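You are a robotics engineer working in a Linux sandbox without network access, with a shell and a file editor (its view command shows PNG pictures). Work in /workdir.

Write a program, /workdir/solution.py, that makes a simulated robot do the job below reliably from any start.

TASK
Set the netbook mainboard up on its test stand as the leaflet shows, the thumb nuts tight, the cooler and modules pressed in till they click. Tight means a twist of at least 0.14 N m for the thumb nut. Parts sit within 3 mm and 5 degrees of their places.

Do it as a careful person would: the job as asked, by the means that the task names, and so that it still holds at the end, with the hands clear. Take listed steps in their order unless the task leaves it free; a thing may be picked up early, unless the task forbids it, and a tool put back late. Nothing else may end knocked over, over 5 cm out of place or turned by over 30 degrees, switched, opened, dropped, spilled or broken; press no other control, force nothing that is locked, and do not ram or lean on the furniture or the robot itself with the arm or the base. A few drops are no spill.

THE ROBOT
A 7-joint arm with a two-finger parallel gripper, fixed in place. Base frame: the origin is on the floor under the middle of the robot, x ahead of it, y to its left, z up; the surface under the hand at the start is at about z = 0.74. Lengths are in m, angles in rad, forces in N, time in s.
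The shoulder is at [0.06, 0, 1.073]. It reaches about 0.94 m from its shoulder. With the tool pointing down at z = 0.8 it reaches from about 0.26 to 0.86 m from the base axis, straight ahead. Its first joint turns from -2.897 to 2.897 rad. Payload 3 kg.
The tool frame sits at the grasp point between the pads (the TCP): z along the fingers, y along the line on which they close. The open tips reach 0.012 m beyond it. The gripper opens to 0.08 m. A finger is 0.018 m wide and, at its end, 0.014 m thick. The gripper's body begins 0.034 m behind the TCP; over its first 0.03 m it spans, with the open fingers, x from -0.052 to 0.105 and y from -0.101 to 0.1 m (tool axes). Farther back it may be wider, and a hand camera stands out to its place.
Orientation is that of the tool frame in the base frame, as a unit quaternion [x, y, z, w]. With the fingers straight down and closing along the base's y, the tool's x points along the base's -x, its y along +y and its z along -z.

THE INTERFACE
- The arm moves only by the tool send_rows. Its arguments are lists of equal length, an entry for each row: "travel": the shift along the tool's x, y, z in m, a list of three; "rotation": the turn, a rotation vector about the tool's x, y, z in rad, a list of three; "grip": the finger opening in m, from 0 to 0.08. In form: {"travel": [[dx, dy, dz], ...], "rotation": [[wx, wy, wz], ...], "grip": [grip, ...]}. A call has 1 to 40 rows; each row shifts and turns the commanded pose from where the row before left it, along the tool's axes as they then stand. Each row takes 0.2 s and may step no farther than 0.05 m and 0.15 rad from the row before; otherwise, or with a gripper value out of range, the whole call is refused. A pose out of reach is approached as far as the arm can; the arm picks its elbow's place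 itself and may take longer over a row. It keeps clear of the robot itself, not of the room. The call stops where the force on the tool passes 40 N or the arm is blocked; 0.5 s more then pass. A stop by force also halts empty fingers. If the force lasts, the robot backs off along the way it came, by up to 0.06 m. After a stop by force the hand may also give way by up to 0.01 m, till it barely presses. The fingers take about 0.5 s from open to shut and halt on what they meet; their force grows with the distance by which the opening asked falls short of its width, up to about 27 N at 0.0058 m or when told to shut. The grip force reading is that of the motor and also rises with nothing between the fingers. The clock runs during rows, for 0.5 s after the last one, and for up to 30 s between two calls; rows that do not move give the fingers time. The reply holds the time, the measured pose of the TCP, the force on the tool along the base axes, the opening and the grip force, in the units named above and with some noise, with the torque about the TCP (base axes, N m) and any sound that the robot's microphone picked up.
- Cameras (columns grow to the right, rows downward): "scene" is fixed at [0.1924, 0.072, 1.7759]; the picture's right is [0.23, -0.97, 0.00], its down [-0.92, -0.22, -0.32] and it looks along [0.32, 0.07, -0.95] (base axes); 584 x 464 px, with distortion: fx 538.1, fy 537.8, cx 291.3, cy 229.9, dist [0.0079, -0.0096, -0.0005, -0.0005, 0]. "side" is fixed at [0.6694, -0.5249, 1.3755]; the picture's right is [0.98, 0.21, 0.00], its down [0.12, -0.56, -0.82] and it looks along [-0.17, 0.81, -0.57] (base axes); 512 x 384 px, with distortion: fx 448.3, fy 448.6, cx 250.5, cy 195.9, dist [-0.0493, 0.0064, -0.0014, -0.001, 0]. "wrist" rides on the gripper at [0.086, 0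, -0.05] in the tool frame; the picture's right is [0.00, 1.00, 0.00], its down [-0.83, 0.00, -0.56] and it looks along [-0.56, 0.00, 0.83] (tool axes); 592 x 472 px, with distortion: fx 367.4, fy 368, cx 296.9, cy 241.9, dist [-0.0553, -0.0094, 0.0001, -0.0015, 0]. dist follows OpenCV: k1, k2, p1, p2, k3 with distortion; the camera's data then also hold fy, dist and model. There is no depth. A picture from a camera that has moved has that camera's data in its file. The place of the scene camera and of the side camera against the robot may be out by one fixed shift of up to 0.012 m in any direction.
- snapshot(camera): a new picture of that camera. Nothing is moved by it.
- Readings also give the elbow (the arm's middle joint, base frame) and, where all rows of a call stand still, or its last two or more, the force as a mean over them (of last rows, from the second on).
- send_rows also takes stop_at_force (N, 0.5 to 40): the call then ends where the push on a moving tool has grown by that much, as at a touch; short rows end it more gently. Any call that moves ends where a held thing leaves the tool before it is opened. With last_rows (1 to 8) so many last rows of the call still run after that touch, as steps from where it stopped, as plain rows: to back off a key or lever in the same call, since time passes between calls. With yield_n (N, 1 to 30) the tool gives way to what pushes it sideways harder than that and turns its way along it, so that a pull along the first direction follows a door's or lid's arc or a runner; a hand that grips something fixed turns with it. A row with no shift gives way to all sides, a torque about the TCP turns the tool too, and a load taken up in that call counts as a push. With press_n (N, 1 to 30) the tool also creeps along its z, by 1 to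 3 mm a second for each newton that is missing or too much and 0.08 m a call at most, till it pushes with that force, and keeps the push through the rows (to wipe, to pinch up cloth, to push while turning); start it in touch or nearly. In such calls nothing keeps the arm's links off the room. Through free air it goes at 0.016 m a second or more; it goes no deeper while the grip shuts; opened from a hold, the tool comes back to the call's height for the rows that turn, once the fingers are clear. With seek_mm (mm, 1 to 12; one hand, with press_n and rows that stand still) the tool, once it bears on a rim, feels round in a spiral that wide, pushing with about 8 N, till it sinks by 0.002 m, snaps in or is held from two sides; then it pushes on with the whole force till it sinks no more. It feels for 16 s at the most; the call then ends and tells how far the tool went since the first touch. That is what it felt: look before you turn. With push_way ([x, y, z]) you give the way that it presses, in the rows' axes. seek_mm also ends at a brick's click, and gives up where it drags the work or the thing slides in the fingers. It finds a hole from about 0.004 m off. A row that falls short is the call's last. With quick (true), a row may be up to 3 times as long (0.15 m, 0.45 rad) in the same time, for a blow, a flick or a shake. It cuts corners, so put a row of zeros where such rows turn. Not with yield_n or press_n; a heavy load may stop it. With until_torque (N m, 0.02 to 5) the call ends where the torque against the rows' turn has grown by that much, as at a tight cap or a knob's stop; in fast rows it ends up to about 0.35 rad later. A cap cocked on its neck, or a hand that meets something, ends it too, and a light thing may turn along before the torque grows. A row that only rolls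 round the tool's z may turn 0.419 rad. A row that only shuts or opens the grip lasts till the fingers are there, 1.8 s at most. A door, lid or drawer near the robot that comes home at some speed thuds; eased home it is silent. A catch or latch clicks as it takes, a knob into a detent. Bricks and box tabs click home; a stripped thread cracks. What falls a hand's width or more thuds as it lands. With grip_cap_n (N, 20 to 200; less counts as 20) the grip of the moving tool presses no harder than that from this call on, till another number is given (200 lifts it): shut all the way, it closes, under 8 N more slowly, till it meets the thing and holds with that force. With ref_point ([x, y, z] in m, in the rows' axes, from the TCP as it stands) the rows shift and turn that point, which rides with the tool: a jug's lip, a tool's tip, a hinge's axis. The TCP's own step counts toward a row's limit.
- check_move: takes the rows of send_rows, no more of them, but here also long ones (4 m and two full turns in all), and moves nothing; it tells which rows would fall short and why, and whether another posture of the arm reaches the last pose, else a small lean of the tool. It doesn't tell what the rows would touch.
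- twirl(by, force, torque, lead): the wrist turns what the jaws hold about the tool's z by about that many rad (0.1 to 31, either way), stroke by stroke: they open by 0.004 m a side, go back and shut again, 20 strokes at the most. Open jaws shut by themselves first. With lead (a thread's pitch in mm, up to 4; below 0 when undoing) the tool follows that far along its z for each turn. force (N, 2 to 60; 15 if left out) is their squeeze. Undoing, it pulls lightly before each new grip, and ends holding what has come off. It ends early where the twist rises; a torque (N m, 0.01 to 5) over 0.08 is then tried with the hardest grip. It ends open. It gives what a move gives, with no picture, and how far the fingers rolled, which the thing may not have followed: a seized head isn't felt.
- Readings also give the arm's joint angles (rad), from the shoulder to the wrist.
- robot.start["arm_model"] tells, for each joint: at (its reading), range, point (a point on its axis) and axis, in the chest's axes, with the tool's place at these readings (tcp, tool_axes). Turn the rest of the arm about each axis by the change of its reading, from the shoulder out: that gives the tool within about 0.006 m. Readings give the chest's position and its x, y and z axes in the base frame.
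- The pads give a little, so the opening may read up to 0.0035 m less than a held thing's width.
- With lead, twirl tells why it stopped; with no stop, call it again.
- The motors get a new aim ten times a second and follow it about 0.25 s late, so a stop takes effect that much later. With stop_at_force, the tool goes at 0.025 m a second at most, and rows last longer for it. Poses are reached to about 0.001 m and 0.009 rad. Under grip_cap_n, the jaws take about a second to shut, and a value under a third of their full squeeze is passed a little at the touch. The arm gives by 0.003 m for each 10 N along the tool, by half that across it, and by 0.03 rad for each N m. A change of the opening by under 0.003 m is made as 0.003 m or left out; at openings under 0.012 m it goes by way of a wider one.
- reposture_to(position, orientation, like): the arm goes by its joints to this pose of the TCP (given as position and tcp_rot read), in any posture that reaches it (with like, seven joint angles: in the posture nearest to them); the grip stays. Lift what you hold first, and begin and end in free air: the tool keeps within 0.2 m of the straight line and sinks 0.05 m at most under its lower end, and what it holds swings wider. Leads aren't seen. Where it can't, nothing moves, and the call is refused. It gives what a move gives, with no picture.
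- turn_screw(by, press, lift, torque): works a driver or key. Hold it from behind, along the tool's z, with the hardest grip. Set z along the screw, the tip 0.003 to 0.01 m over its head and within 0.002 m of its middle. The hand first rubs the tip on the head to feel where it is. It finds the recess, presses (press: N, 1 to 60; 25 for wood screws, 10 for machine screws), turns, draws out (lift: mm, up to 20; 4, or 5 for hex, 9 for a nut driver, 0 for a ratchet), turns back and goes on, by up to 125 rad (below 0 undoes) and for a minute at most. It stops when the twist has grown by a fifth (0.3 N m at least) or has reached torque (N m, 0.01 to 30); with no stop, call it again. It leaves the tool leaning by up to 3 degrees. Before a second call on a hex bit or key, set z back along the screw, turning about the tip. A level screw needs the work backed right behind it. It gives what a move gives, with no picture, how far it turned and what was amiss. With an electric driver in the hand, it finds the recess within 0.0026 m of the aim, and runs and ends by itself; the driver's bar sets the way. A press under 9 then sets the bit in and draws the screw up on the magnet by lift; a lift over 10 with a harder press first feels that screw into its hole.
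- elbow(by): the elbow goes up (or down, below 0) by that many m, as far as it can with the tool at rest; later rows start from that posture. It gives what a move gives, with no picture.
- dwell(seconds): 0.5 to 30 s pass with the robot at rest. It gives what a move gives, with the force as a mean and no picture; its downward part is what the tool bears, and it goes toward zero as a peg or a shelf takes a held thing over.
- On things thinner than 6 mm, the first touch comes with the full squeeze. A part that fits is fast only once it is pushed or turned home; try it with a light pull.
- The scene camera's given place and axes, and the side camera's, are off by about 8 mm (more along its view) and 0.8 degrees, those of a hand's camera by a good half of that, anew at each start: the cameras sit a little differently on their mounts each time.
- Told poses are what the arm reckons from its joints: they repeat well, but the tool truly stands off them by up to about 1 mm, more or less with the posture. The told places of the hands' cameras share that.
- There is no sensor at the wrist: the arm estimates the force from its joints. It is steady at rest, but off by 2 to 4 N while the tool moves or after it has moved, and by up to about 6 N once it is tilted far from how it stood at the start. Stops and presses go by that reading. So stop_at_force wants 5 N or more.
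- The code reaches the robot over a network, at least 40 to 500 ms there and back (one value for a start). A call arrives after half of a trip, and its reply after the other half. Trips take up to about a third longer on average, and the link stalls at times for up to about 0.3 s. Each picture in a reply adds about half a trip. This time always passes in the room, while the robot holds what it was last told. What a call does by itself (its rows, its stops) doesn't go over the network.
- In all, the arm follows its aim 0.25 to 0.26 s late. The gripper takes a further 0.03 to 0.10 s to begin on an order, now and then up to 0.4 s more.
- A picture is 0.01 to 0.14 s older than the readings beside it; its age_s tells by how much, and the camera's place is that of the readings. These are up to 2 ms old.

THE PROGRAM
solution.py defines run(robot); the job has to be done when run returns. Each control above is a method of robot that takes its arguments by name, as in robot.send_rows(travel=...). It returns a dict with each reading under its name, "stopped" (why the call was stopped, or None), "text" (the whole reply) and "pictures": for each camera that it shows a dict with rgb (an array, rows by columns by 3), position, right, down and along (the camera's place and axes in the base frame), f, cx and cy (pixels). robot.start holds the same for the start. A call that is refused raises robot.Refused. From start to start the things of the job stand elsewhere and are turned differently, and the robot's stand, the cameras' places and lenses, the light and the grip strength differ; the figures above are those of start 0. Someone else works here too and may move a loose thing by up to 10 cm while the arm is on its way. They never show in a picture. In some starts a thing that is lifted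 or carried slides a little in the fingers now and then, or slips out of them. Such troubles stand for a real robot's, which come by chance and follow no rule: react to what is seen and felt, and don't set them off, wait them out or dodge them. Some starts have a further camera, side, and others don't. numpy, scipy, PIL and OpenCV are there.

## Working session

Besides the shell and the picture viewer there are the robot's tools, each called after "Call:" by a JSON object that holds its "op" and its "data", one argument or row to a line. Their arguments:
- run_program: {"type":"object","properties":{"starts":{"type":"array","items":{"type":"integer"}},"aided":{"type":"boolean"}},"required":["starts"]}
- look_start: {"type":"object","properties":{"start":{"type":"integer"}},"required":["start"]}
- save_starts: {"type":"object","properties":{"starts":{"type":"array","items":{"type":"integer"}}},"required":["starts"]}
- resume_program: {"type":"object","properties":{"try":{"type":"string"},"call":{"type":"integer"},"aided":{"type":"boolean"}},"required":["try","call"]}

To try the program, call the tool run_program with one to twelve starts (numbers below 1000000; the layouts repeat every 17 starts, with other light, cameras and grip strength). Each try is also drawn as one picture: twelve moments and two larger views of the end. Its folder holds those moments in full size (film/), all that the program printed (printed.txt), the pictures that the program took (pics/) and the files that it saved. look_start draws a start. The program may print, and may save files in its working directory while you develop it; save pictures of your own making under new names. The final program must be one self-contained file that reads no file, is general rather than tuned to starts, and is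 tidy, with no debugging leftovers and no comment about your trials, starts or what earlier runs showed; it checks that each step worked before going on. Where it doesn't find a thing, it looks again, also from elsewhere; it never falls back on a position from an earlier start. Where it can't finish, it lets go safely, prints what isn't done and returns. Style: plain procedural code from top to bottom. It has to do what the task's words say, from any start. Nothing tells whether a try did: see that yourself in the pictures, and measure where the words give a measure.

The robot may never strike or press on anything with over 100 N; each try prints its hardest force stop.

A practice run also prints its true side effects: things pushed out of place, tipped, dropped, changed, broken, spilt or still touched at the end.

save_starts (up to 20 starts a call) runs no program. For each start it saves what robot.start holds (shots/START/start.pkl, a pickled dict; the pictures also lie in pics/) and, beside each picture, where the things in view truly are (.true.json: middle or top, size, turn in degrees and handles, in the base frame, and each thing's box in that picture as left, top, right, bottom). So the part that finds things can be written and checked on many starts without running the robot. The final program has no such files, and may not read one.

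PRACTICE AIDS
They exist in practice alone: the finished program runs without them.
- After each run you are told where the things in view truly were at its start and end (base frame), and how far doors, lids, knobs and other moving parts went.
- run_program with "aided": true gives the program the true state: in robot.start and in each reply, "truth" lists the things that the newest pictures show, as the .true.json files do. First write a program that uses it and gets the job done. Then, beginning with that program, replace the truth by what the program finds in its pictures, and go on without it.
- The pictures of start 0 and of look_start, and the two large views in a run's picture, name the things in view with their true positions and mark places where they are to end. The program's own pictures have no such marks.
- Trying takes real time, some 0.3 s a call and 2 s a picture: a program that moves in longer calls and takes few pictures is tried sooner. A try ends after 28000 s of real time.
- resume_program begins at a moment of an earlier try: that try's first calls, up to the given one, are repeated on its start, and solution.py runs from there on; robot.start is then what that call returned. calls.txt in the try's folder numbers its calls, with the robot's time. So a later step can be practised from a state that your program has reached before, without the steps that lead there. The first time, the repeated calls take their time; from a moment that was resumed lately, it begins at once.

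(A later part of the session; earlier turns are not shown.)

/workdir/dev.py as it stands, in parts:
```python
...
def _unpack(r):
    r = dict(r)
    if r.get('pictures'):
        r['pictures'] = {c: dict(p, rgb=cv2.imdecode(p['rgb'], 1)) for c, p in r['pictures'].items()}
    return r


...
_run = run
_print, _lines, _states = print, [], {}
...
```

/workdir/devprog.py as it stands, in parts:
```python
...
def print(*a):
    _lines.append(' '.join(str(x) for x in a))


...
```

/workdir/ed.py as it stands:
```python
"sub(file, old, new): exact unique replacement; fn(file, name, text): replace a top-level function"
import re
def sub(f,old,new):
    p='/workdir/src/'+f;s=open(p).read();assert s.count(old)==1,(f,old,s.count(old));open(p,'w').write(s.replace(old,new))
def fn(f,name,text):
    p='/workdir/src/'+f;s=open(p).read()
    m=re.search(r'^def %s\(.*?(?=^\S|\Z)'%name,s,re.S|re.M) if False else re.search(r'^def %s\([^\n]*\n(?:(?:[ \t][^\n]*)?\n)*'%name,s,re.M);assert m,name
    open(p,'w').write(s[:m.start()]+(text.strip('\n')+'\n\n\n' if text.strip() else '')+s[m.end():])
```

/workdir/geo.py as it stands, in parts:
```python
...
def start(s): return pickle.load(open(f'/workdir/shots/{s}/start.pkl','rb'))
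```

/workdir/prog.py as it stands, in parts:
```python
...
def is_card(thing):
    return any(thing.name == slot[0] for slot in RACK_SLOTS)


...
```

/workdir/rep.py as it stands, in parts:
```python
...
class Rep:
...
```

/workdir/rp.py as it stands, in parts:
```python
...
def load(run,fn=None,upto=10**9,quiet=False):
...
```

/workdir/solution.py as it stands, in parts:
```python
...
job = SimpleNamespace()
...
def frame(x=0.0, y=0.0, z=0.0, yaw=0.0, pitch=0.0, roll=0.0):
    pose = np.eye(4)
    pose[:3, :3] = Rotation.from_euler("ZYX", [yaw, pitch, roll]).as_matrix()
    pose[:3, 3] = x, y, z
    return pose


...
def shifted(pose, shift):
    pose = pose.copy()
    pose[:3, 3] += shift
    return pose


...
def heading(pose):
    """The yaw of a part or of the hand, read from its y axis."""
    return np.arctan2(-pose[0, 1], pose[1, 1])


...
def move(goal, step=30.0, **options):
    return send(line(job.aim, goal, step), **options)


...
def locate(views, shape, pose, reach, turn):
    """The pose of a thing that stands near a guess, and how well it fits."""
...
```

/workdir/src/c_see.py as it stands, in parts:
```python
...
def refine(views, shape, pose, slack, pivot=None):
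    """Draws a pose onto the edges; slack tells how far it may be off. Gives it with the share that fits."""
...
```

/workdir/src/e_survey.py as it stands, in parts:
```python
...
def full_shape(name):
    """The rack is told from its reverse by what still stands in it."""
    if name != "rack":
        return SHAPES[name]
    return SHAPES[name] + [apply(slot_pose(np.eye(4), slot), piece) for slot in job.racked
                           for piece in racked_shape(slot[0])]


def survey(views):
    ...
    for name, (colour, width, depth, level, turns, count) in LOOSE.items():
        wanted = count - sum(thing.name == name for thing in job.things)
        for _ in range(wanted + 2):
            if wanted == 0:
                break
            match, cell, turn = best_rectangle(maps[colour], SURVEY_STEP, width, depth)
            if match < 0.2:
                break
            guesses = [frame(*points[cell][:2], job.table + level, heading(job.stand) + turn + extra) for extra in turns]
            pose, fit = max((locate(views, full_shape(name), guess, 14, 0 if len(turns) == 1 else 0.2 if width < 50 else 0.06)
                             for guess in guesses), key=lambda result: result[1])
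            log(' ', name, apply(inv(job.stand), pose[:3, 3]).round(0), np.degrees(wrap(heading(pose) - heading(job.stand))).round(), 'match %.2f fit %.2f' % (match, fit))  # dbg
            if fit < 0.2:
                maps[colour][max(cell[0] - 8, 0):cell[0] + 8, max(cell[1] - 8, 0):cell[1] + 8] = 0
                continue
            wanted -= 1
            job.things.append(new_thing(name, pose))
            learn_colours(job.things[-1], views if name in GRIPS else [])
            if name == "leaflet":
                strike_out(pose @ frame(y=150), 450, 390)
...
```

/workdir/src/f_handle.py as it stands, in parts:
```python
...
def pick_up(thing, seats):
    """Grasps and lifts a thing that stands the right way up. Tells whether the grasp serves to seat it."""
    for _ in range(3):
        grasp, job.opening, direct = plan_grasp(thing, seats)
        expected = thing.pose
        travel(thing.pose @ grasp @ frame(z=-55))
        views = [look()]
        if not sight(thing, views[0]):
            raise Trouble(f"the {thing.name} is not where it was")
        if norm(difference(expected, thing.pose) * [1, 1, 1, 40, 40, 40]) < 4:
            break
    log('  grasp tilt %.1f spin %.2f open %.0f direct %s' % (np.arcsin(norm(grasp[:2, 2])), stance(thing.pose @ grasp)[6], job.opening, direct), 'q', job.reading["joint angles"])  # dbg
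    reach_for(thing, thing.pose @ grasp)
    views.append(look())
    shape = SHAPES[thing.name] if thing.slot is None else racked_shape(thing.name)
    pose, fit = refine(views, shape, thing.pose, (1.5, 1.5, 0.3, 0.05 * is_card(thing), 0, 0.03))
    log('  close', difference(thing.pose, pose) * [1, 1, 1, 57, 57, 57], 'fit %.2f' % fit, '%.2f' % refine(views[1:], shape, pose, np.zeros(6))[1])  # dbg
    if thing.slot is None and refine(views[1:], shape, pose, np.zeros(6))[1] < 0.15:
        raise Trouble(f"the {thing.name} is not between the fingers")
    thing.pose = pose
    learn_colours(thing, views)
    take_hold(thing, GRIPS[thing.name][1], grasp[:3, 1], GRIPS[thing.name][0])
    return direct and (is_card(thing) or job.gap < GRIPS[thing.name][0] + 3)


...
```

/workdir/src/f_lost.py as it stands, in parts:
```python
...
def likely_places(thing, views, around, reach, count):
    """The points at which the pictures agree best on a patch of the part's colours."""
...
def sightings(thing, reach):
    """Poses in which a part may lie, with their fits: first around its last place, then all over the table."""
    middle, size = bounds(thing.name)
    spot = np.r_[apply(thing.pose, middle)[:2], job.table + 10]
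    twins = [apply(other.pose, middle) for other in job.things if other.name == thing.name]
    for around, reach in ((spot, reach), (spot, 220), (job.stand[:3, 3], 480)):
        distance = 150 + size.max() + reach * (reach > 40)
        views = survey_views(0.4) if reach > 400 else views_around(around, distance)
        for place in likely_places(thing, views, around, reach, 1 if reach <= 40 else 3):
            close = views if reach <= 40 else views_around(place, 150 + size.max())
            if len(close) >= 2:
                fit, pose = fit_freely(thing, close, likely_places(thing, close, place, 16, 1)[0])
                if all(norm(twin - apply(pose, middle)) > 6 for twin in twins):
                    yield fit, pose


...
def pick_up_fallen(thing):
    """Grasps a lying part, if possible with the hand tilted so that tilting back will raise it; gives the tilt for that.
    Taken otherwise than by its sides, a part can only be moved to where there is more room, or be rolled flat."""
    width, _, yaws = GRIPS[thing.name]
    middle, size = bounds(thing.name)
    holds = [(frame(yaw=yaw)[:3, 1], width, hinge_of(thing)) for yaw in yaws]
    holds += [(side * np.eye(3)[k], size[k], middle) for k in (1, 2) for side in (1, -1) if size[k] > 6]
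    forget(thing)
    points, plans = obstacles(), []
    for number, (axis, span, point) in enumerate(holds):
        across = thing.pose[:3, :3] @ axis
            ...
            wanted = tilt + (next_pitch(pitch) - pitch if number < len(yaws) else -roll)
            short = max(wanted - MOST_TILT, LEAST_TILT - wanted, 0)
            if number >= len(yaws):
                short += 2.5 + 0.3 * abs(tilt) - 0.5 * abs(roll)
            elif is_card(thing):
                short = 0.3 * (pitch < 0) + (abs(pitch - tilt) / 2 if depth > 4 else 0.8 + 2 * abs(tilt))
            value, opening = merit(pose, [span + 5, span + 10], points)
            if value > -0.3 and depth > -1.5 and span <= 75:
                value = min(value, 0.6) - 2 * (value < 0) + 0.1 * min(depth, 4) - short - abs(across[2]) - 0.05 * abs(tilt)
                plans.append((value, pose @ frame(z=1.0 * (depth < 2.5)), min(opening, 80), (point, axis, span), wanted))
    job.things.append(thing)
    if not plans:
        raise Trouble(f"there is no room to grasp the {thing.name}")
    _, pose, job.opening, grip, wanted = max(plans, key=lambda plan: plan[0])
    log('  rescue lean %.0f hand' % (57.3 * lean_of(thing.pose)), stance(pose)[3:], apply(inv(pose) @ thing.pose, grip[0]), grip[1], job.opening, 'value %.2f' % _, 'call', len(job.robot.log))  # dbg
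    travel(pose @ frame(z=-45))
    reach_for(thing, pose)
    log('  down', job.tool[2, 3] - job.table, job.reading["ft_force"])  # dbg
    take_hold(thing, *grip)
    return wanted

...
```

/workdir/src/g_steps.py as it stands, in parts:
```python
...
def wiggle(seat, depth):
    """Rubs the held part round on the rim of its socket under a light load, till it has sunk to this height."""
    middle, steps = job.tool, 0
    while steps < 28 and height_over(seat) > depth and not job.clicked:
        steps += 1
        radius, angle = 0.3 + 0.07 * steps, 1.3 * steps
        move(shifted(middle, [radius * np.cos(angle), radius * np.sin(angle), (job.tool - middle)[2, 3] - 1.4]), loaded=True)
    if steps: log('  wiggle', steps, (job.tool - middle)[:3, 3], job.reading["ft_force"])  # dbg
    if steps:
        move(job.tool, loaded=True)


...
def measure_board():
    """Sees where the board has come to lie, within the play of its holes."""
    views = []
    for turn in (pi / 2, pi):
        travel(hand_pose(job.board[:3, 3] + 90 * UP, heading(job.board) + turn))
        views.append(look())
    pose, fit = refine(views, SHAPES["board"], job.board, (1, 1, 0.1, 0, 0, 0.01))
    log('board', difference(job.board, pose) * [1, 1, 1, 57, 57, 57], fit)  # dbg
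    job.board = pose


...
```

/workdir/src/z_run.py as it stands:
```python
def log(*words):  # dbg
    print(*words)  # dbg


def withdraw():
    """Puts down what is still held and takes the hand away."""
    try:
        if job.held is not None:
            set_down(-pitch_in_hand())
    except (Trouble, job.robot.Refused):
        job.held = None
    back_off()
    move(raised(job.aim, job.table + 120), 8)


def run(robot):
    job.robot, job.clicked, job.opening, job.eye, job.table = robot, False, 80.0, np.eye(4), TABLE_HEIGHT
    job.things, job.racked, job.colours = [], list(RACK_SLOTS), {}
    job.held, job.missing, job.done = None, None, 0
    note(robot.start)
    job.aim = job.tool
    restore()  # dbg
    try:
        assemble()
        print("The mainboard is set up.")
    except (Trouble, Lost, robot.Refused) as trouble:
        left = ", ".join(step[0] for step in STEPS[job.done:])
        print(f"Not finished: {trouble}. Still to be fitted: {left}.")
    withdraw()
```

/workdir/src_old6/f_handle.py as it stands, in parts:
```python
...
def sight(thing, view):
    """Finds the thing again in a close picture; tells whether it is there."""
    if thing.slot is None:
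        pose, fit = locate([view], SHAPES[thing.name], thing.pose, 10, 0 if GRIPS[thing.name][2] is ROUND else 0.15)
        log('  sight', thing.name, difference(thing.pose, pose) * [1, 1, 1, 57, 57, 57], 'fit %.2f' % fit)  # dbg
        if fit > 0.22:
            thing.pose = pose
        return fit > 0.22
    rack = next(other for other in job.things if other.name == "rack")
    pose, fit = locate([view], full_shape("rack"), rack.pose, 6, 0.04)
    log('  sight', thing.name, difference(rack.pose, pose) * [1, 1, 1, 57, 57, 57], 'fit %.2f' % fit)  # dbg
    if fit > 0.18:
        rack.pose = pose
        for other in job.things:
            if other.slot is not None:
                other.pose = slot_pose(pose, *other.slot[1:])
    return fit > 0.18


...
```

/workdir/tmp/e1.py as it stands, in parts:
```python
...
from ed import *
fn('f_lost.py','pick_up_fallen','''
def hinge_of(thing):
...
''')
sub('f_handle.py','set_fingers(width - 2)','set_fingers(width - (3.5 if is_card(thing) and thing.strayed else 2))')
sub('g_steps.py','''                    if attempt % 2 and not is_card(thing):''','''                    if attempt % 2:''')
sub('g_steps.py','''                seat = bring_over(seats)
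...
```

```bash
cd /workdir && python3 - <<'E'
from ed import *
sub('e_survey.py','''            guesses = [frame(*points[cell][:2], job.table + level, heading(job.stand) + turn + extra) for extra in turns]
            pose, fit = max((locate(views, full_shape(name), guess, 14, 0 if len(turns) == 1 else 0.2 if width < 50 else 0.06)
                             for guess in guesses), key=lambda result: result[1])
''','''            guess = frame(*points[cell][:2], job.table + level, heading(job.stand) + turn)
            doubt = 0 if len(turns) == 1 else 0.2 if width < 50 else 0.06
            pose, fit = max((locate(views, full_shape(name), guess @ frame(yaw=extra), 14, doubt) for extra in turns),
                            key=lambda result: result[1])
''')
sub('f_lost.py','''    """Grasps a lying part, if possible with the hand tilted so that tilting back will raise it; gives the tilt for that.
''','''    """Grasps a lying part, if possible with the hand tilted so that tilting back will raise it; gives that tilt.
''')
sub('f_lost.py','''                value = min(value, 0.6) - 2 * (value < 0) + 0.1 * min(depth, 4) - short - abs(across[2]) - 0.05 * abs(tilt)
                plans.append((value, pose @ frame(z=1.0 * (depth < 2.5)), min(opening, 80), (point, axis, span), wanted))
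''','''                value = min(value, 0.6) - 2 * (value < 0) + 0.1 * min(depth, 4)
                value -= short + abs(across[2]) + 0.05 * abs(tilt)
                pose = pose @ frame(z=1.0 * (depth < 2.5))
                plans.append((value, pose, min(opening, 80), (point, axis, span), wanted))
''')
sub('g_steps.py','''        move(shifted(middle, [radius * np.cos(angle), radius * np.sin(angle), (job.tool - middle)[2, 3] - 1.4]), loaded=True)
''','''        sunk = (middle - job.tool)[2, 3]
        move(shifted(middle, [radius * np.cos(angle), radius * np.sin(angle), -sunk - 1.4]), loaded=True)
''')
sub('f_lost.py','''        for place in likely_places(thing, views, around, reach, 1 if reach <= 40 else 3):
''','''        for place in likely_places(thing, views, around, reach, 1 if reach <= 40 else 3) if views else ():
''')
sub('z_run.py','except (Trouble, Lost, robot.Refused) as trouble:','except Exception as trouble:')
sub('z_run.py','except (Trouble, job.robot.Refused):','except Exception:')
sub('z_run.py','''        left = ''','''        log(_tb.format_exc()[-600:])  # dbg
        left = ''')
E
./build final; awk 'length>120{print FILENAME": "FNR": "$0}' solution.py; python3 - <<'E'
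import ast,builtins
src=open('/workdir/solution.py').read();T=ast.parse(src)
loads={n.id for n in ast.walk(T) if isinstance(n,ast.Name) and isinstance(n.ctx,ast.Load)}
glob=set()
for n in T.body:
    if isinstance(n,(ast.FunctionDef,ast.ClassDef)): glob.add(n.name)
    elif isinstance(n,ast.Assign): glob|={m.id for t in n.targets for m in ast.walk(t) if isinstance(m,ast.Name)}
    elif isinstance(n,(ast.Import,ast.ImportFrom)): glob|={(a.asname or a.name) for a in n.names}
print('unused globals',glob-loads)
for f in ast.walk(T):
    if isinstance(f,ast.FunctionDef):
        st={n.id for n in ast.walk(f) if isinstance(n,ast.Name) and isinstance(n.ctx,ast.Store)}|{a.arg for n in ast.walk(f) if isinstance(n,ast.arguments) for a in n.args+[x for x in (n.vararg,n.kwarg) if x]}|{n.name for n in ast.walk(f) if isinstance(n,(ast.FunctionDef,ast.ExceptHandler)) and n is not f}
        ld={n.id for n in ast.walk(f) if isinstance(n,ast.Name) and isinstance(n.ctx,ast.Load)}
        if st-ld-{'_',None}: print(f.name,'unused',st-ld-{'_',None})
        if f in T.body and ld-st-glob-set(dir(builtins)): print(f.name,'UNDEFINED',ld-st-glob-set(dir(builtins)))
import re
print([m.start() for m in re.finditer(r'\n\n\n\n',src)], re.findall(r'\n[^\n]+\n\n?def ',src)[:9])
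E
grep -n "#" solution.py | cut -c1-150
```

```text
unused globals {'run'}
pick_up unused {'fit'}
measure_board unused {'fit'}
[78415] ['\n# ---------------------------------------------------------------- geometry\n\ndef ', '\n# ---------------------------------------------------------------- moving the arm\n\ndef ', '\n# ---------------------------------------------------------------- picking up and setting down\n\ndef ', '\n# ---------------------------------------------------------------- righting a part that has fallen over\n\ndef ']
27:# What is known so far: the robot's last reading, the things on the table, the part in the hand.
43:# ---------------------------------------------------------------- geometry
145:# ---------------------------------------------------------------- the things, each as solids and faces
176:# Where the fingers take a part: its width between them, the grasp point, and the hand's yaws against the part.
241:# ---------------------------------------------------------------- moving the arm
268:        # The joints stick a little, so one reading corrects the commanded pose only in part.
417:# ---------------------------------------------------------------- pictures
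627:# ---------------------------------------------------------------- the stand and the camera's mount
723:# ---------------------------------------------------------------- finding the loose things
726:# For each thing: the colour that marks it, the size of that patch, its level, the turns to try, and how many there are.
841:# ---------------------------------------------------------------- picking up and setting down
988:    # The battery is a disc, which can roll between the pads.
1092:# ---------------------------------------------------------------- finding a part that has slipped out
1230:# ---------------------------------------------------------------- righting a part that has fallen over
1430:# ---------------------------------------------------------------- the steps of the leaflet
1497:            # The knurl slips through the fingers tooth by tooth, so it is the peaks that count.
1528:        # The fingers centre the part one way; across that, other places are tried where it meets the rim.
1541:            # It went down too far and beside the socket, so it hangs nearer to the camera than it seemed to.
1565:# Each step: the part, its place on the mounted board, the turns that look alike, the height of the rim
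1566:# that it has to pass, the way to put it on and the way to make sure of it.
```

```bash
cd /workdir && python3 - <<'E'
from ed import *
sub('f_handle.py','''    pose, fit = refine(views, shape, thing.pose, (1.5, 1.5, 0.3, 0.05 * is_card(thing), 0, 0.03))
''','''    pose = refine(views, shape, thing.pose, (1.5, 1.5, 0.3, 0.05 * is_card(thing), 0, 0.03))[0]
''')
sub('f_handle.py',"""* [1, 1, 1, 57, 57, 57], 'fit %.2f' % fit, '%.2f' % refine(""","""* [1, 1, 1, 57, 57, 57], '%.2f' % refine(""")
sub('g_steps.py','''    job.board = pose
''','''    if fit > 0.22:
        job.board = pose
''')
sub('z_run.py','''def log(*words):  # dbg
    print(*words)  # dbg


''','')
E
cat >> dev.py <<'E'


def log(*words):
    print(*words)
E
./build; cat > t41.py <<'E'
"smoke test: whole replay of a logged run with the current code"
from rep import *
import sys
run=sys.argv[1];L=pickle.load(open(f'runs/{run}/log.pkl','rb'))
r=Rep(L,0);r.start=P._unpack(L[0][2])
try: P._run(r)
except P._End: pass
old=open(f'runs/{run}/out.txt').read().split('\n')
pr(len(r.log),len(L));pr('\n'.join(l[:130] for l in P._lines[:16]));pr('\n'.join(l[:130] for l in P._lines if l.startswith(('Try','Not','The','Trace','board'))));pr([l for l in old if l.startswith('board ')])
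E
time python3 t41.py 033_start106; head -16 runs/033_start106/out.txt | cut -c1-130
```

```text
1006 1006
stand [453.  338.9 749.1] -45.42 [-1.3  0.4  2.   5.9  5.  -0.7] 13 48 0.31 0.8
  leaflet [-13. 193.  -8.] -1.0 match 0.53 fit 0.45
  board [-254.  -18.   16.] -20.0 match 0.63 fit 0.45
  rack [237.   1.  -8.] -2.0 match 0.85 fit 0.46
  heat sink [ 219. -136.   -8.] -139.0 match 0.86 fit 0.65
  fan [  79. -181.   -8.] 124.0 match 0.72 fit 0.39
  nut [131. -14.  -8.] 165.0 match 0.94 fit 0.44
  nut [ 337. -190.   -8.] 165.0 match 0.94 fit 0.57
  nut [ 290. -162.   -8.] 159.0 match 0.94 fit 0.56
  nut [ 292. -211.   -8.] 177.0 match 0.93 fit 0.59
  spacer [-141.  119.   -8.] 90.0 match 0.78 fit 0.46
  spacer [ 156. -175.   -8.] 90.0 match 0.78 fit 0.47
  spacer [  22. -114.   -8.] 90.0 match 0.77 fit 0.37
  spacer [ -14. -132.   -8.] 141.0 match 0.76 fit 0.35
spacer t 68 call 51
  colour [2. 1. 0.] 0.94
board t 205 call 128
board [ 0.2  0.5 -0.5  0.   0.  -0.4] 0.4838337144367314
The mainboard is set up.
['board t 205 call 128', 'board [ 0.2  0.5 -0.5  0.   0.  -0.4] 0.4833804508974978']
stand [453.  338.9 749.1] -45.42 [-1.3  0.4  2.   5.9  5.  -0.7] 13 48 0.31 0.8
  leaflet [-13. 193.  -8.] -1.0 match 0.53 fit 0.45
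  board [-254.  -18.   16.] -20.0 match 0.63 fit 0.45
  rack [237.   1.  -8.] -2.0 match 0.85 fit 0.46
  heat sink [ 219. -136.   -8.] -139.0 match 0.86 fit 0.65
  fan [  79. -181.   -8.] 124.0 match 0.72 fit 0.38
  nut [131. -14.  -8.] 165.0 match 0.94 fit 0.43
  nut [ 337. -190.   -8.] 165.0 match 0.94 fit 0.56
  nut [ 290. -162.   -8.] 159.0 match 0.94 fit 0.55
  nut [ 292. -211.   -8.] 177.0 match 0.93 fit 0.58
  spacer [-141.  119.   -8.] 90.0 match 0.78 fit 0.44
  spacer [ 156. -175.   -8.] 90.0 match 0.78 fit 0.46
  spacer [  22. -114.   -8.] 90.0 match 0.77 fit 0.36
  spacer [ -14. -132.   -8.] 141.0 match 0.76 fit 0.34
spacer t 68 call 51
  colour [2. 1. 0.] 0.94
real	0m44.262s
user	0m43.335s
sys	0m0.364s
```

```bash
cd /workdir && ./build final && grep -c "dbg\|_INJECT\|pickle\|truth" solution.py; cp solution.py tmp/final_v1.py; md5sum solution.py
```

```text
0
cbfa95e456dd35b8d1db4890a4671bce  solution.py
```

Call:
{"op": "run_program", "data": {
  "starts": [109,110,111,112,113,114,115,116,117,118,119,120]
}}

```text
start 109: the program ran to its end; ended at 2213 s after 952 calls; force stops 0; side effects: none; picture: runs/034_start109/film.png
truly, at the start (base frame, m): nylon spacer middle [0.48, 0.264, 0.746], turned 148.0 degrees; nylon spacer middle [0.516, 0.248, 0.746], turned -24.0 degrees; nylon spacer middle [0.508, 0.373, 0.746], turned -38.0 degrees; nylon spacer middle [0.358, 0.303, 0.746], turned 98.0 degrees; netbook mainboard middle [0.382, 0.458, 0.769], turned -71.0 degrees; thumb nut middle [0.74, 0.068, 0.746], turned 89.0 degrees; thumb nut middle [0.473, 0.337, 0.746], turned -29.0 degrees; thumb nut middle [0.507, 0.307, 0.746], turned 0.0 degrees; thumb nut middle [0.844, 0.147, 0.746], turned -93.0 degrees;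 copper heat sink middle [0.67, 0.14, 0.751], turned -168.0 degrees; clip-on fan middle [0.894, 0.229, 0.747], turned 90.0 degrees; memory module middle [0.815, 0.321, 0.759], turned -131.0 degrees; memory module middle [0.791, 0.294, 0.759], turned -131.0 degrees; drive card middle [0.747, 0.283, 0.765], turned -41.0 degrees; radio card middle [0.786, 0.249, 0.759], turned -41.0 degrees; fault code display middle [0.724, 0.256, 0.761], turned -41.0 degrees
truly, at the end (base frame, m): nylon spacer middle [0.65, 0.302, 0.754], turned 127.0 degrees; nylon spacer middle [0.616, 0.455, 0.754], turned 8.0 degrees; nylon spacer middle [0.709, 0.361, 0.754], turned -39.0 degrees; nylon spacer middle [0.556, 0.395, 0.754], turned 101.0 degrees; netbook mainboard middle [0.633, 0.378, 0.766], turned -46.0 degrees; thumb nut middle [0.556, 0.395, 0.768], turned 110.0 degrees; thumb nut middle [0.616, 0.455, 0.768], turned -110.0 degrees; thumb nut middle [0.709, 0.361, 0.768], turned -29.0 degrees; thumb nut middle [0.65, 0.302, 0.768], turned -84.0 degrees; copper heat sink middle [0.616, 0.395, 0.775], turned 134.0 degrees; clip-on fan middle [0.616, 0.395, 0.788], turned 134.0 degrees; memory module middle [0.666, 0.362, 0.777], turned -46.0 degrees; memory module middle [0.651, 0.377, 0.777], turned -45.0 degrees; drive card middle [0.646, 0.425, 0.783], turned -45.0 degrees; radio card middle [0.585, 0.365, 0.777], turned -46.0 degrees; fault code display middle [0.618, 0.33, 0.779], turned -45.0 degrees
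The mainboard is set up.

start 110: the program ran to its end; ended at 1792 s after 807 calls; force stops 0; side effects: none; picture: runs/034_start110/film.png
truly, at the start (base frame, m): nylon spacer middle [0.356, 0.368, 0.746], turned 50.0 degrees; nylon spacer middle [0.339, 0.409, 0.746], turned -89.0 degrees; nylon spacer middle [0.174, 0.521, 0.746], turned 163.0 degrees; nylon spacer middle [0.409, 0.481, 0.746], turned -108.0 degrees; netbook mainboard middle [0.315, 0.54, 0.769], turned -39.0 degrees; thumb nut middle [0.429, 0.147, 0.746], turned -169.0 degrees; thumb nut middle [0.575, 0.089, 0.746], turned -43.0 degrees; thumb nut middle [0.564, 0.011, 0.746], turned -21.0 degrees; thumb nut middle [0.43, 0.272, 0.746], turned 137.0 degrees; copper heat sink middle [0.623, 0.032, 0.751], turned -84.0 degrees; clip-on fan middle [0.511, 0.168, 0.747], turned -18.0 degrees; memory module middle [0.694, 0.301, 0.759], turned -135.0 degrees; memory module middle [0.668, 0.275, 0.759], turned -135.0 degrees; drive card middle [0.624, 0.267, 0.765], turned -45.0 degrees; radio card middle [0.66, 0.231, 0.759], turned -45.0 degrees; fault code display middle [0.598, 0.242, 0.761], turned -45.0 degrees
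truly, at the end (base frame, m): nylon spacer middle [0.509, 0.302, 0.754], turned 3.0 degrees; nylon spacer middle [0.474, 0.455, 0.754], turned -104.0 degrees; nylon spacer middle [0.415, 0.395, 0.754], turned -176.0 degrees; nylon spacer middle [0.568, 0.361, 0.754], turned 179.0 degrees; netbook mainboard middle [0.492, 0.378, 0.766], turned -45.0 degrees; thumb nut middle [0.474, 0.455, 0.768], turned -114.0 degrees; thumb nut middle [0.508, 0.302, 0.768], turned -89.0 degrees; thumb nut middle [0.415, 0.395, 0.768], turned 88.0 degrees; thumb nut middle [0.568, 0.361, 0.768], turned 98.0 degrees; copper heat sink middle [0.475, 0.395, 0.775], turned -45.0 degrees; clip-on fan middle [0.475, 0.395, 0.788], turned 45.0 degrees; memory module middle [0.526, 0.362, 0.777], turned -45.0 degrees; memory module middle [0.511, 0.377, 0.777], turned -45.0 degrees; drive card middle [0.505, 0.425, 0.783], turned -45.0 degrees; radio card middle [0.444, 0.364, 0.777], turned -44.0 degrees; fault code display middle [0.477, 0.33, 0.779], turned -45.0 degrees
The mainboard is set up.

start 111: the program ran to its end; ended at 1816 s after 933 calls; force stops 0; side effects: none; picture: runs/034_start111/film.png
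truly, at the start (base frame, m): nylon spacer middle [0.501, 0.47, 0.746], turned -92.0 degrees; nylon spacer middle [0.337, 0.308, 0.746], turned -50.0 degrees; nylon spacer middle [0.431, 0.384, 0.746], turned 130.0 degrees; nylon spacer middle [0.463, 0.29, 0.746], turned -33.0 degrees; netbook mainboard middle [0.44, 0.564, 0.769], turned -38.0 degrees; thumb nut middle [0.422, 0.201, 0.746], turned 10.0 degrees; thumb nut middle [0.749, 0.333, 0.746], turned 154.0 degrees; thumb nut middle [0.881, 0.302, 0.746], turned -138.0 degrees; thumb nut middle [0.476, 0.247, 0.746], turned -21.0 degrees; copper heat sink middle [0.619, 0.111, 0.751], turned -159.0 degrees; clip-on fan middle [0.84, 0.138, 0.747], turned -80.0 degrees; memory module middle [0.779, 0.249, 0.759], turned -130.0 degrees; memory module middle [0.756, 0.221, 0.759], turned -130.0 degrees; drive card middle [0.712, 0.209, 0.765], turned -40.0 degrees; radio card middle [0.752, 0.176, 0.759], turned -40.0 degrees; fault code display middle [0.689, 0.181, 0.761], turned -40.0 degrees
truly, at the end (base frame, m): nylon spacer middle [0.581, 0.42, 0.754], turned -17.0 degrees; nylon spacer middle [0.522, 0.36, 0.754], turned -51.0 degrees; nylon spacer middle [0.615, 0.267, 0.754], turned 71.0 degrees; nylon spacer middle [0.674, 0.326, 0.754], turned -48.0 degrees; netbook mainboard middle [0.598, 0.343, 0.766], turned -45.0 degrees; thumb nut middle [0.614, 0.267, 0.768], turned -12.0 degrees; thumb nut middle [0.674, 0.326, 0.768], turned 103.0 degrees; thumb nut middle [0.521, 0.36, 0.768], turned -45.0 degrees; thumb nut middle [0.581, 0.419, 0.768], turned 17.0 degrees; copper heat sink middle [0.581, 0.36, 0.775], turned -45.0 degrees; clip-on fan middle [0.581, 0.36, 0.788], turned -45.0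 degrees; memory module middle [0.632, 0.327, 0.777], turned -45.0 degrees; memory module middle [0.617, 0.342, 0.777], turned -45.0 degrees; drive card middle [0.611, 0.39, 0.783], turned -45.0 degrees; radio card middle [0.55, 0.329, 0.777], turned -45.0 degrees; fault code display middle [0.584, 0.294, 0.779], turned -45.0 degrees
Trying again: the nut is not home.
The mainboard is set up.

start 112: the program ran to its end; ended at 2124 s after 1006 calls; force stops 1, the hardest at 40 N; side effects: none; picture: runs/034_start112/film.png
truly, at the start (base frame, m): nylon spacer middle [0.363, 0.635, 0.746], turned 156.0 degrees; nylon spacer middle [0.423, 0.616, 0.746], turned 74.0 degrees; nylon spacer middle [0.622, 0.327, 0.746], turned -111.0 degrees; nylon spacer middle [0.169, 0.533, 0.746], turned 41.0 degrees; netbook mainboard middle [0.329, 0.467, 0.769], turned -62.0 degrees; thumb nut middle [0.523, 0.253, 0.746], turned 111.0 degrees; thumb nut middle [0.695, 0.39, 0.746], turned -105.0 degrees; thumb nut middle [0.452, 0.206, 0.746], turned -109.0 degrees; thumb nut middle [0.477, 0.283, 0.746], turned -40.0 degrees; copper heat sink middle [0.834, 0.339, 0.751], turned 110.0 degrees; clip-on fan middle [0.601, 0.125, 0.747], turned 67.0 degrees; memory module middle [0.756, 0.32, 0.759], turned -137.0 degrees; memory module middle [0.73, 0.295, 0.759], turned -137.0 degrees; drive card middle [0.685, 0.288, 0.765], turned -47.0 degrees; radio card middle [0.721, 0.251, 0.759], turned -47.0 degrees; fault code display middle [0.659, 0.264, 0.761], turned -47.0 degrees
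truly, at the end (base frame, m): nylon spacer middle [0.603, 0.396, 0.754], turned -52.0 degrees; nylon spacer middle [0.451, 0.431, 0.754], turned -4.0 degrees; netbook mainboard middle [0.527, 0.413, 0.766], turned -46.0 degrees; thumb nut middle [0.544, 0.337, 0.768], turned 75.0 degrees; thumb nut middle [0.603, 0.397, 0.768], turned 168.0 degrees; thumb nut middle [0.45, 0.431, 0.768], turned -147.0 degrees; thumb nut middle [0.51, 0.49, 0.768], turned 7.0 degrees; copper heat sink middle [0.51, 0.43, 0.775], turned 134.0 degrees; clip-on fan middle [0.51, 0.43, 0.788], turned 134.0 degrees; memory module middle [0.56, 0.397, 0.777], turned -45.0 degrees; memory module middle [0.545, 0.412, 0.777], turned -45.0 degrees; drive card middle [0.54, 0.46, 0.783], turned -46.0 degrees; radio card middle [0.479, 0.4, 0.777], turned -46.0 degrees; fault code display middle [0.512, 0.365, 0.779], turned -46.0 degrees; boot stick middle [0.569, 0.37, 0.785], turned -45.0 degrees; clock battery middle [0.481, 0.46, 0.776], turned -46.0 degrees
Trying again: the heat sink is not where it was.
Trying again: the memory module slipped out of the fingers.
The mainboard is set up.

start 113: the program ran to its end; ended at 2023 s after 886 calls; force stops 0; side effects: none; picture: runs/034_start113/film.png
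truly, at the start (base frame, m): nylon spacer middle [0.313, 0.569, 0.746], turned -87.0 degrees; nylon spacer middle [0.354, 0.456, 0.746], turned -111.0 degrees; nylon spacer middle [0.626, 0.532, 0.746], turned -122.0 degrees; nylon spacer middle [0.325, 0.416, 0.746], turned 54.0 degrees; netbook mainboard middle [0.436, 0.631, 0.769], turned -57.0 degrees; thumb nut middle [0.429, 0.396, 0.746], turned 18.0 degrees; thumb nut middle [0.628, 0.094, 0.746], turned 98.0 degrees; thumb nut middle [0.515, 0.259, 0.746], turned -14.0 degrees; thumb nut middle [0.831, 0.31, 0.746], turned 146.0 degrees; copper heat sink middle [0.754, 0.206, 0.751], turned -52.0 degrees; clip-on fan middle [0.459, 0.229, 0.747], turned -135.0 degrees; memory module middle [0.722, 0.334, 0.759], turned -130.0 degrees; memory module middle [0.698, 0.307, 0.759], turned -130.0 degrees; drive card middle [0.654, 0.295, 0.765], turned -40.0 degrees; radio card middle [0.694, 0.262, 0.759], turned -40.0 degrees; fault code display middle [0.631, 0.268, 0.761], turned -40.0 degrees
truly, at the end (base frame, m): nylon spacer middle [0.579, 0.373, 0.754], turned -101.0 degrees; nylon spacer middle [0.546, 0.526, 0.754], turned -127.0 degrees; nylon spacer middle [0.639, 0.432, 0.754], turned -123.0 degrees; nylon spacer middle [0.486, 0.466, 0.754], turned 92.0 degrees; netbook mainboard middle [0.563, 0.449, 0.766], turned -45.0 degrees; thumb nut middle [0.639, 0.432, 0.768], turned -34.0 degrees; thumb nut middle [0.486, 0.466, 0.768], turned -140.0 degrees; thumb nut middle [0.545, 0.525, 0.768], turned 29.0 degrees; thumb nut middle [0.579, 0.373, 0.768], turned 104.0 degrees; copper heat sink middle [0.546, 0.466, 0.775], turned -45.0 degrees; clip-on fan middle [0.546, 0.466, 0.788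], turned -135.0 degrees; memory module middle [0.596, 0.433, 0.777], turned -45.0 degrees; memory module middle [0.581, 0.448, 0.777], turned -45.0 degrees; drive card middle [0.576, 0.496, 0.783], turned -45.0 degrees; radio card middle [0.515, 0.435, 0.777], turned -45.0 degrees; fault code display middle [0.548, 0.4, 0.779], turned -45.0 degrees
Trying again: the spacer is not between the fingers.
The mainboard is set up.

start 114: the program ran to its end; ended at 2533 s after 1278 calls; force stops 0; side effects: none; picture: runs/034_start114/film.png
truly, at the start (base frame, m): nylon spacer middle [0.387, 0.351, 0.746], turned 104.0 degrees; nylon spacer middle [0.582, 0.529, 0.746], turned 98.0 degrees; nylon spacer middle [0.723, 0.422, 0.746], turned 154.0 degrees; nylon spacer middle [0.563, 0.142, 0.746], turned -22.0 degrees; netbook mainboard middle [0.471, 0.452, 0.769], turned -14.0 degrees; thumb nut middle [0.844, 0.343, 0.746], turned 112.0 degrees; thumb nut middle [0.717, 0.045, 0.746], turned 54.0 degrees; thumb nut middle [0.69, 0.015, 0.746], turned -139.0 degrees; thumb nut middle [0.908, 0.173, 0.746], turned 90.0 degrees; copper heat sink middle [0.792, 0.009, 0.751], turned -76.0 degrees; clip-on fan middle [0.579, 0.261, 0.747], turned -143.0 degrees; memory module middle [0.855, 0.261, 0.759], turned -135.0 degrees; memory module middle [0.83, 0.236, 0.759], turned -135.0 degrees; drive card middle [0.785, 0.228, 0.765], turned -45.0 degrees; radio card middle [0.822, 0.191, 0.759], turned -45.0 degrees; fault code display middle [0.76, 0.202, 0.761], turned -45.0 degrees
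truly, at the end (base frame, m): nylon spacer middle [0.592, 0.359, 0.754], turned 45.0 degrees; nylon spacer middle [0.652, 0.419, 0.754], turned 143.0 degrees; nylon spacer middle [0.745, 0.327, 0.754], turned 153.0 degrees; nylon spacer middle [0.686, 0.266, 0.754], turned -38.0 degrees; netbook mainboard middle [0.669, 0.343, 0.766], turned -45.0 degrees; thumb nut middle [0.745, 0.326, 0.768], turned 102.0 degrees; thumb nut middle [0.685, 0.267, 0.768], turned -12.0 degrees; thumb nut middle [0.592, 0.36, 0.768], turned 163.0 degrees; thumb nut middle [0.651, 0.419, 0.768], turned 131.0 degrees; copper heat sink middle [0.652, 0.36, 0.775], turned -45.0 degrees; clip-on fan middle [0.652, 0.36, 0.788], turned -135.0 degrees; memory module middle [0.702, 0.326, 0.777], turned -45.0 degrees; memory module middle [0.687, 0.341, 0.777], turned -45.0 degrees; drive card middle [0.682, 0.39, 0.783], turned -45.0 degrees; radio card middle [0.621, 0.329, 0.777], turned -46.0 degrees; fault code display middle [0.654, 0.294, 0.779], turned -45.0 degrees
Trying again: the spacer is not between the fingers.
Trying again: the drive card is not home.
Trying again: the drive card slipped out of the fingers.
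Trying again: the fingers missed the drive card.
The mainboard is set up.

start 115: the program ran to its end; ended at 1867 s after 878 calls; force stops 0; side effects: none; picture: runs/034_start115/film.png
truly, at the start (base frame, m): nylon spacer middle [0.378, 0.425, 0.746], turned 120.0 degrees; nylon spacer middle [0.352, 0.355, 0.746], turned -58.0 degrees; nylon spacer middle [0.27, 0.485, 0.746], turned 127.0 degrees; nylon spacer middle [0.459, 0.181, 0.746], turned 136.0 degrees; netbook mainboard middle [0.432, 0.549, 0.769], turned -48.0 degrees; thumb nut middle [0.37, 0.234, 0.746], turned -80.0 degrees; thumb nut middle [0.687, 0.036, 0.746], turned -43.0 degrees; thumb nut middle [0.846, 0.189, 0.746], turned -168.0 degrees; thumb nut middle [0.744, 0.352, 0.746], turned -101.0 degrees; copper heat sink middle [0.73, 0.152, 0.751], turned -45.0 degrees; clip-on fan middle [0.682, 0.408, 0.747], turned -5.0 degrees; memory module middle [0.708, 0.287, 0.759], turned -137.0 degrees; memory module middle [0.681, 0.262, 0.759], turned -137.0 degrees; drive card middle [0.636, 0.255, 0.765], turned -47.0 degrees; radio card middle [0.672, 0.218, 0.759], turned -47.0 degrees; fault code display middle [0.61, 0.231, 0.761], turned -47.0 degrees
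truly, at the end (base frame, m): nylon spacer middle [0.546, 0.455, 0.754], turned 105.0 degrees; nylon spacer middle [0.579, 0.302, 0.754], turned -119.0 degrees; nylon spacer middle [0.486, 0.395, 0.754], turned 54.0 degrees; nylon spacer middle [0.639, 0.361, 0.754], turned 146.0 degrees; netbook mainboard middle [0.563, 0.378, 0.766], turned -45.0 degrees; thumb nut middle [0.545, 0.455, 0.768], turned -153.0 degrees; thumb nut middle [0.579, 0.302, 0.768], turned -85.0 degrees; thumb nut middle [0.486, 0.395, 0.768], turned 179.0 degrees; thumb nut middle [0.639, 0.361, 0.768], turned -134.0 degrees; copper heat sink middle [0.546, 0.396, 0.775], turned -45.0 degrees; clip-on fan middle [0.546, 0.396, 0.788], turned 45.0 degrees; memory module middle [0.596, 0.362, 0.777], turned -45.0 degrees; memory module middle [0.581, 0.377, 0.777], turned -46.0 degrees; drive card middle [0.576, 0.425, 0.783], turned -45.0 degrees; radio card middle [0.514, 0.365, 0.777], turned -45.0 degrees; fault code display middle [0.547, 0.33, 0.779], turned -45.0 degrees
The mainboard is set up.

start 116: the program ran to its end; ended at 1822 s after 914 calls; force stops 0; side effects: none; picture: runs/034_start116/film.png
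truly, at the start (base frame, m): nylon spacer middle [0.281, 0.362, 0.746], turned -36.0 degrees; nylon spacer middle [0.134, 0.363, 0.746], turned -63.0 degrees; nylon spacer middle [0.594, 0.329, 0.746], turned 59.0 degrees; nylon spacer middle [0.28, 0.251, 0.746], turned -156.0 degrees; netbook mainboard middle [0.294, 0.495, 0.769], turned -43.0 degrees; thumb nut middle [0.349, 0.232, 0.746], turned 22.0 degrees; thumb nut middle [0.403, 0.161, 0.746], turned 35.0 degrees; thumb nut middle [0.505, 0.017, 0.746], turned 105.0 degrees; thumb nut middle [0.564, 0.018, 0.746], turned 22.0 degrees; copper heat sink middle [0.58, -0.076, 0.751], turned 140.0 degrees; clip-on fan middle [0.691, 0.124, 0.747], turned 120.0 degrees; memory module middle [0.631, 0.213, 0.759], turned -136.0 degrees; memory module middle [0.605, 0.188, 0.759], turned -136.0 degrees; drive card middle [0.56, 0.181, 0.765], turned -46.0 degrees; radio card middle [0.596, 0.144, 0.759], turned -46.0 degrees; fault code display middle [0.534, 0.157, 0.761], turned -46.0 degrees
truly, at the end (base frame, m): nylon spacer middle [0.475, 0.385, 0.754], turned -8.0 degrees; nylon spacer middle [0.416, 0.324, 0.754], turned -130.0 degrees; nylon spacer middle [0.568, 0.29, 0.754], turned 46.0 degrees; nylon spacer middle [0.509, 0.231, 0.754], turned 158.0 degrees; netbook mainboard middle [0.492, 0.308, 0.766], turned -45.0 degrees; thumb nut middle [0.474, 0.384, 0.768], turned -52.0 degrees; thumb nut middle [0.568, 0.291, 0.768], turned -31.0 degrees; thumb nut middle [0.508, 0.231, 0.768], turned 59.0 degrees; thumb nut middle [0.415, 0.325, 0.768], turned 50.0 degrees; copper heat sink middle [0.475, 0.325, 0.775], turned 135.0 degrees; clip-on fan middle [0.475, 0.325, 0.788], turned 135.0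 degrees; memory module middle [0.525, 0.292, 0.777], turned -46.0 degrees; memory module middle [0.51, 0.307, 0.777], turned -46.0 degrees; drive card middle [0.505, 0.355, 0.783], turned -45.0 degrees; radio card middle [0.443, 0.294, 0.777], turned -45.0 degrees; fault code display middle [0.476, 0.259, 0.779], turned -45.0 degrees
Trying again: the spacer did not go on.
Trying again: the radio card slipped out of the fingers.
The mainboard is set up.

start 117: the program ran to its end; ended at 1859 s after 886 calls; force stops 0; side effects: none; picture: runs/034_start117/film.png
truly, at the start (base frame, m): nylon spacer middle [0.418, 0.109, 0.746], turned -49.0 degrees; nylon spacer middle [0.358, 0.087, 0.746], turned -84.0 degrees; nylon spacer middle [0.491, 0.085, 0.746], turned -167.0 degrees; nylon spacer middle [0.447, 0.167, 0.746], turned -65.0 degrees; netbook mainboard middle [0.543, 0.198, 0.769], turned -90.0 degrees; thumb nut middle [0.295, -0.273, 0.746], turned -142.0 degrees; thumb nut middle [0.391, -0.048, 0.746], turned 40.0 degrees; thumb nut middle [0.287, -0.004, 0.746], turned 50.0 degrees; thumb nut middle [0.319, -0.051, 0.746], turned -151.0 degrees; copper heat sink middle [0.506, -0.327, 0.751], turned -126.0 degrees; clip-on fan middle [0.367, -0.331, 0.747], turned 83.0 degrees; memory module middle [0.532, -0.192, 0.759], turned -177.0 degrees; memory module middle [0.496, -0.194, 0.759], turned -177.0 degrees; drive card middle [0.457, -0.171, 0.765], turned -87.0 degrees; radio card middle [0.46, -0.222, 0.759], turned -87.0 degrees; fault code display middle [0.421, -0.173, 0.761], turned -87.0 degrees
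truly, at the end (base frame, m): nylon spacer middle [0.557, 0.037, 0.754], turned -23.0 degrees; nylon spacer middle [0.473, -0.096, 0.754], turned -139.0 degrees; nylon spacer middle [0.558, -0.095, 0.754], turned 150.0 degrees; nylon spacer middle [0.473, 0.036, 0.754], turned -35.0 degrees; netbook mainboard middle [0.516, -0.029, 0.766], turned -90.0 degrees; thumb nut middle [0.473, 0.036, 0.768], turned -117.0 degrees; thumb nut middle [0.557, -0.096, 0.768], turned 24.0 degrees; thumb nut middle [0.473, -0.096, 0.768], turned -30.0 degrees; thumb nut middle [0.557, 0.036, 0.768], turned -47.0 degrees; copper heat sink middle [0.516, -0.005, 0.775], turned -90.0 degrees; clip-on fan middle [0.516, -0.005, 0.788], turned 90.0 degrees; memory module middle [0.528, -0.064, 0.777], turned -90.0 degrees; memory module middle [0.528, -0.043, 0.777], turned -90.0 degrees; drive card middle [0.558, -0.005, 0.783], turned -90.0 degrees; radio card middle [0.472, -0.005, 0.777], turned -90.0 degrees; fault code display middle [0.471, -0.053, 0.779], turned -90.0 degrees
The mainboard is set up.

start 118: the program ran to its end; ended at 2245 s after 1010 calls; force stops 0; side effects: none; picture: runs/034_start118/film.png
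truly, at the start (base frame, m): nylon spacer middle [0.432, 0.479, 0.746], turned -111.0 degrees; nylon spacer middle [0.178, 0.381, 0.746], turned 144.0 degrees; nylon spacer middle [0.274, 0.338, 0.746], turned 145.0 degrees; nylon spacer middle [0.155, 0.467, 0.746], turned -18.0 degrees; netbook mainboard middle [0.33, 0.546, 0.769], turned -47.0 degrees; thumb nut middle [0.514, 0.5, 0.746], turned -11.0 degrees; thumb nut middle [0.364, 0.323, 0.746], turned 33.0 degrees; thumb nut middle [0.566, 0.148, 0.746], turned -59.0 degrees; thumb nut middle [0.405, 0.303, 0.746], turned 176.0 degrees; copper heat sink middle [0.464, 0.122, 0.751], turned 134.0 degrees; clip-on fan middle [0.655, 0.087, 0.747], turned 22.0 degrees; memory module middle [0.666, 0.318, 0.759], turned -133.0 degrees; memory module middle [0.642, 0.291, 0.759], turned -133.0 degrees; drive card middle [0.597, 0.281, 0.765], turned -43.0 degrees; radio card middle [0.636, 0.246, 0.759], turned -43.0 degrees; fault code display middle [0.573, 0.255, 0.761], turned -43.0 degrees
truly, at the end (base frame, m): nylon spacer middle [0.569, 0.361, 0.754], turned 158.0 degrees; nylon spacer middle [0.509, 0.302, 0.754], turned 78.0 degrees; nylon spacer middle [0.475, 0.455, 0.754], turned 118.0 degrees; nylon spacer middle [0.416, 0.395, 0.754], turned -63.0 degrees; netbook mainboard middle [0.492, 0.378, 0.766], turned -46.0 degrees; thumb nut middle [0.568, 0.361, 0.768], turned -107.0 degrees; thumb nut middle [0.508, 0.302, 0.768], turned 13.0 degrees; thumb nut middle [0.415, 0.395, 0.768], turned -76.0 degrees; thumb nut middle [0.474, 0.455, 0.768], turned 106.0 degrees; copper heat sink middle [0.475, 0.395, 0.775], turned 134.0 degrees; clip-on fan middle [0.475, 0.395, 0.788], turned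 44.0 degrees; memory module middle [0.525, 0.362, 0.777], turned -45.0 degrees; memory module middle [0.51, 0.377, 0.777], turned -46.0 degrees; drive card middle [0.505, 0.425, 0.783], turned -46.0 degrees; radio card middle [0.443, 0.365, 0.777], turned -45.0 degrees; fault code display middle [0.476, 0.33, 0.779], turned -46.0 degrees
Trying again: the nut is not home.
The mainboard is set up.

start 119: the program ran to its end; ended at 1831 s after 824 calls; force stops 0; side effects: none; picture: runs/034_start119/film.png
truly, at the start (base frame, m): nylon spacer middle [0.455, 0.442, 0.746], turned -36.0 degrees; nylon spacer middle [0.324, 0.21, 0.746], turned -6.0 degrees; nylon spacer middle [0.439, 0.067, 0.746], turned -104.0 degrees; nylon spacer middle [0.639, 0.295, 0.746], turned -164.0 degrees; netbook mainboard middle [0.296, 0.436, 0.769], turned -11.0 degrees; thumb nut middle [0.387, 0.205, 0.746], turned 34.0 degrees; thumb nut middle [0.675, -0.025, 0.746], turned -30.0 degrees; thumb nut middle [0.258, 0.234, 0.746], turned -161.0 degrees; thumb nut middle [0.63, -0.039, 0.746], turned 70.0 degrees; copper heat sink middle [0.839, 0.192, 0.751], turned 75.0 degrees; clip-on fan middle [0.676, 0.065, 0.747], turned -149.0 degrees; memory module middle [0.64, 0.198, 0.759], turned -126.0 degrees; memory module middle [0.619, 0.168, 0.759], turned -126.0 degrees; drive card middle [0.577, 0.153, 0.765], turned -36.0 degrees; radio card middle [0.619, 0.123, 0.759], turned -36.0 degrees; fault code display middle [0.556, 0.124, 0.761], turned -36.0 degrees
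truly, at the end (base frame, m): nylon spacer middle [0.474, 0.384, 0.754], turned -73.0 degrees; nylon spacer middle [0.415, 0.324, 0.754], turned -54.0 degrees; nylon spacer middle [0.508, 0.231, 0.754], turned -120.0 degrees; nylon spacer middle [0.568, 0.291, 0.754], turned -148.0 degrees; netbook mainboard middle [0.492, 0.308, 0.766], turned -45.0 degrees; thumb nut middle [0.568, 0.291, 0.768], turned -27.0 degrees; thumb nut middle [0.415, 0.325, 0.768], turned 91.0 degrees; thumb nut middle [0.474, 0.384, 0.768], turned -129.0 degrees; thumb nut middle [0.508, 0.231, 0.768], turned 12.0 degrees; copper heat sink middle [0.475, 0.325, 0.775], turned 135.0 degrees; clip-on fan middle [0.475, 0.325, 0.788], turned -135.0 degrees; memory module middle [0.525, 0.291, 0.777], turned -45.0 degrees; memory module middle [0.511, 0.306, 0.777], turned -45.0 degrees; drive card middle [0.505, 0.354, 0.783], turned -45.0 degrees; radio card middle [0.444, 0.294, 0.777], turned -45.0 degrees; fault code display middle [0.477, 0.259, 0.779], turned -45.0 degrees
Trying again: the heat sink is not between the fingers.
The mainboard is set up.

start 120: the program ran to its end; ended at 1863 s after 896 calls; force stops 0; side effects: none; picture: runs/034_start120/film.png
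truly, at the start (base frame, m): nylon spacer middle [0.23, 0.382, 0.746], turned -150.0 degrees; nylon spacer middle [0.45, 0.494, 0.746], turned 152.0 degrees; nylon spacer middle [0.561, 0.391, 0.746], turned -26.0 degrees; nylon spacer middle [0.219, 0.428, 0.746], turned -114.0 degrees; netbook mainboard middle [0.371, 0.449, 0.769], turned -45.0 degrees; thumb nut middle [0.473, 0.384, 0.746], turned 45.0 degrees; thumb nut middle [0.462, 0.04, 0.746], turned -28.0 degrees; thumb nut middle [0.787, 0.048, 0.746], turned 144.0 degrees; thumb nut middle [0.904, 0.148, 0.746], turned 140.0 degrees; copper heat sink middle [0.576, 0.003, 0.751], turned 81.0 degrees; clip-on fan middle [0.638, -0.035, 0.747], turned 29.0 degrees; memory module middle [0.735, 0.166, 0.759], turned -131.0 degrees; memory module middle [0.712, 0.139, 0.759], turned -131.0 degrees; drive card middle [0.668, 0.128, 0.765], turned -41.0 degrees; radio card middle [0.707, 0.094, 0.759], turned -41.0 degrees; fault code display middle [0.644, 0.101, 0.761], turned -41.0 degrees
truly, at the end (base frame, m): nylon spacer middle [0.544, 0.195, 0.754], turned 159.0 degrees; nylon spacer middle [0.51, 0.349, 0.754], turned 137.0 degrees; nylon spacer middle [0.603, 0.256, 0.754], turned -30.0 degrees; nylon spacer middle [0.451, 0.289, 0.754], turned -132.0 degrees; netbook mainboard middle [0.527, 0.271, 0.766], turned -45.0 degrees; thumb nut middle [0.603, 0.255, 0.768], turned 28.0 degrees; thumb nut middle [0.51, 0.349, 0.768], turned -110.0 degrees; thumb nut middle [0.544, 0.196, 0.768], turned 95.0 degrees; thumb nut middle [0.45, 0.289, 0.768], turned -165.0 degrees; copper heat sink middle [0.51, 0.288, 0.775], turned 135.0 degrees; clip-on fan middle [0.51, 0.288, 0.788], turned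 45.0 degrees; memory module middle [0.56, 0.255, 0.777], turned -45.0 degrees; memory module middle [0.545, 0.27, 0.777], turned -45.0 degrees; drive card middle [0.54, 0.318, 0.783], turned -45.0 degrees; radio card middle [0.479, 0.257, 0.777], turned -45.0 degrees; fault code display middle [0.512, 0.223, 0.779], turned -45.0 degrees
The mainboard is set up.
```

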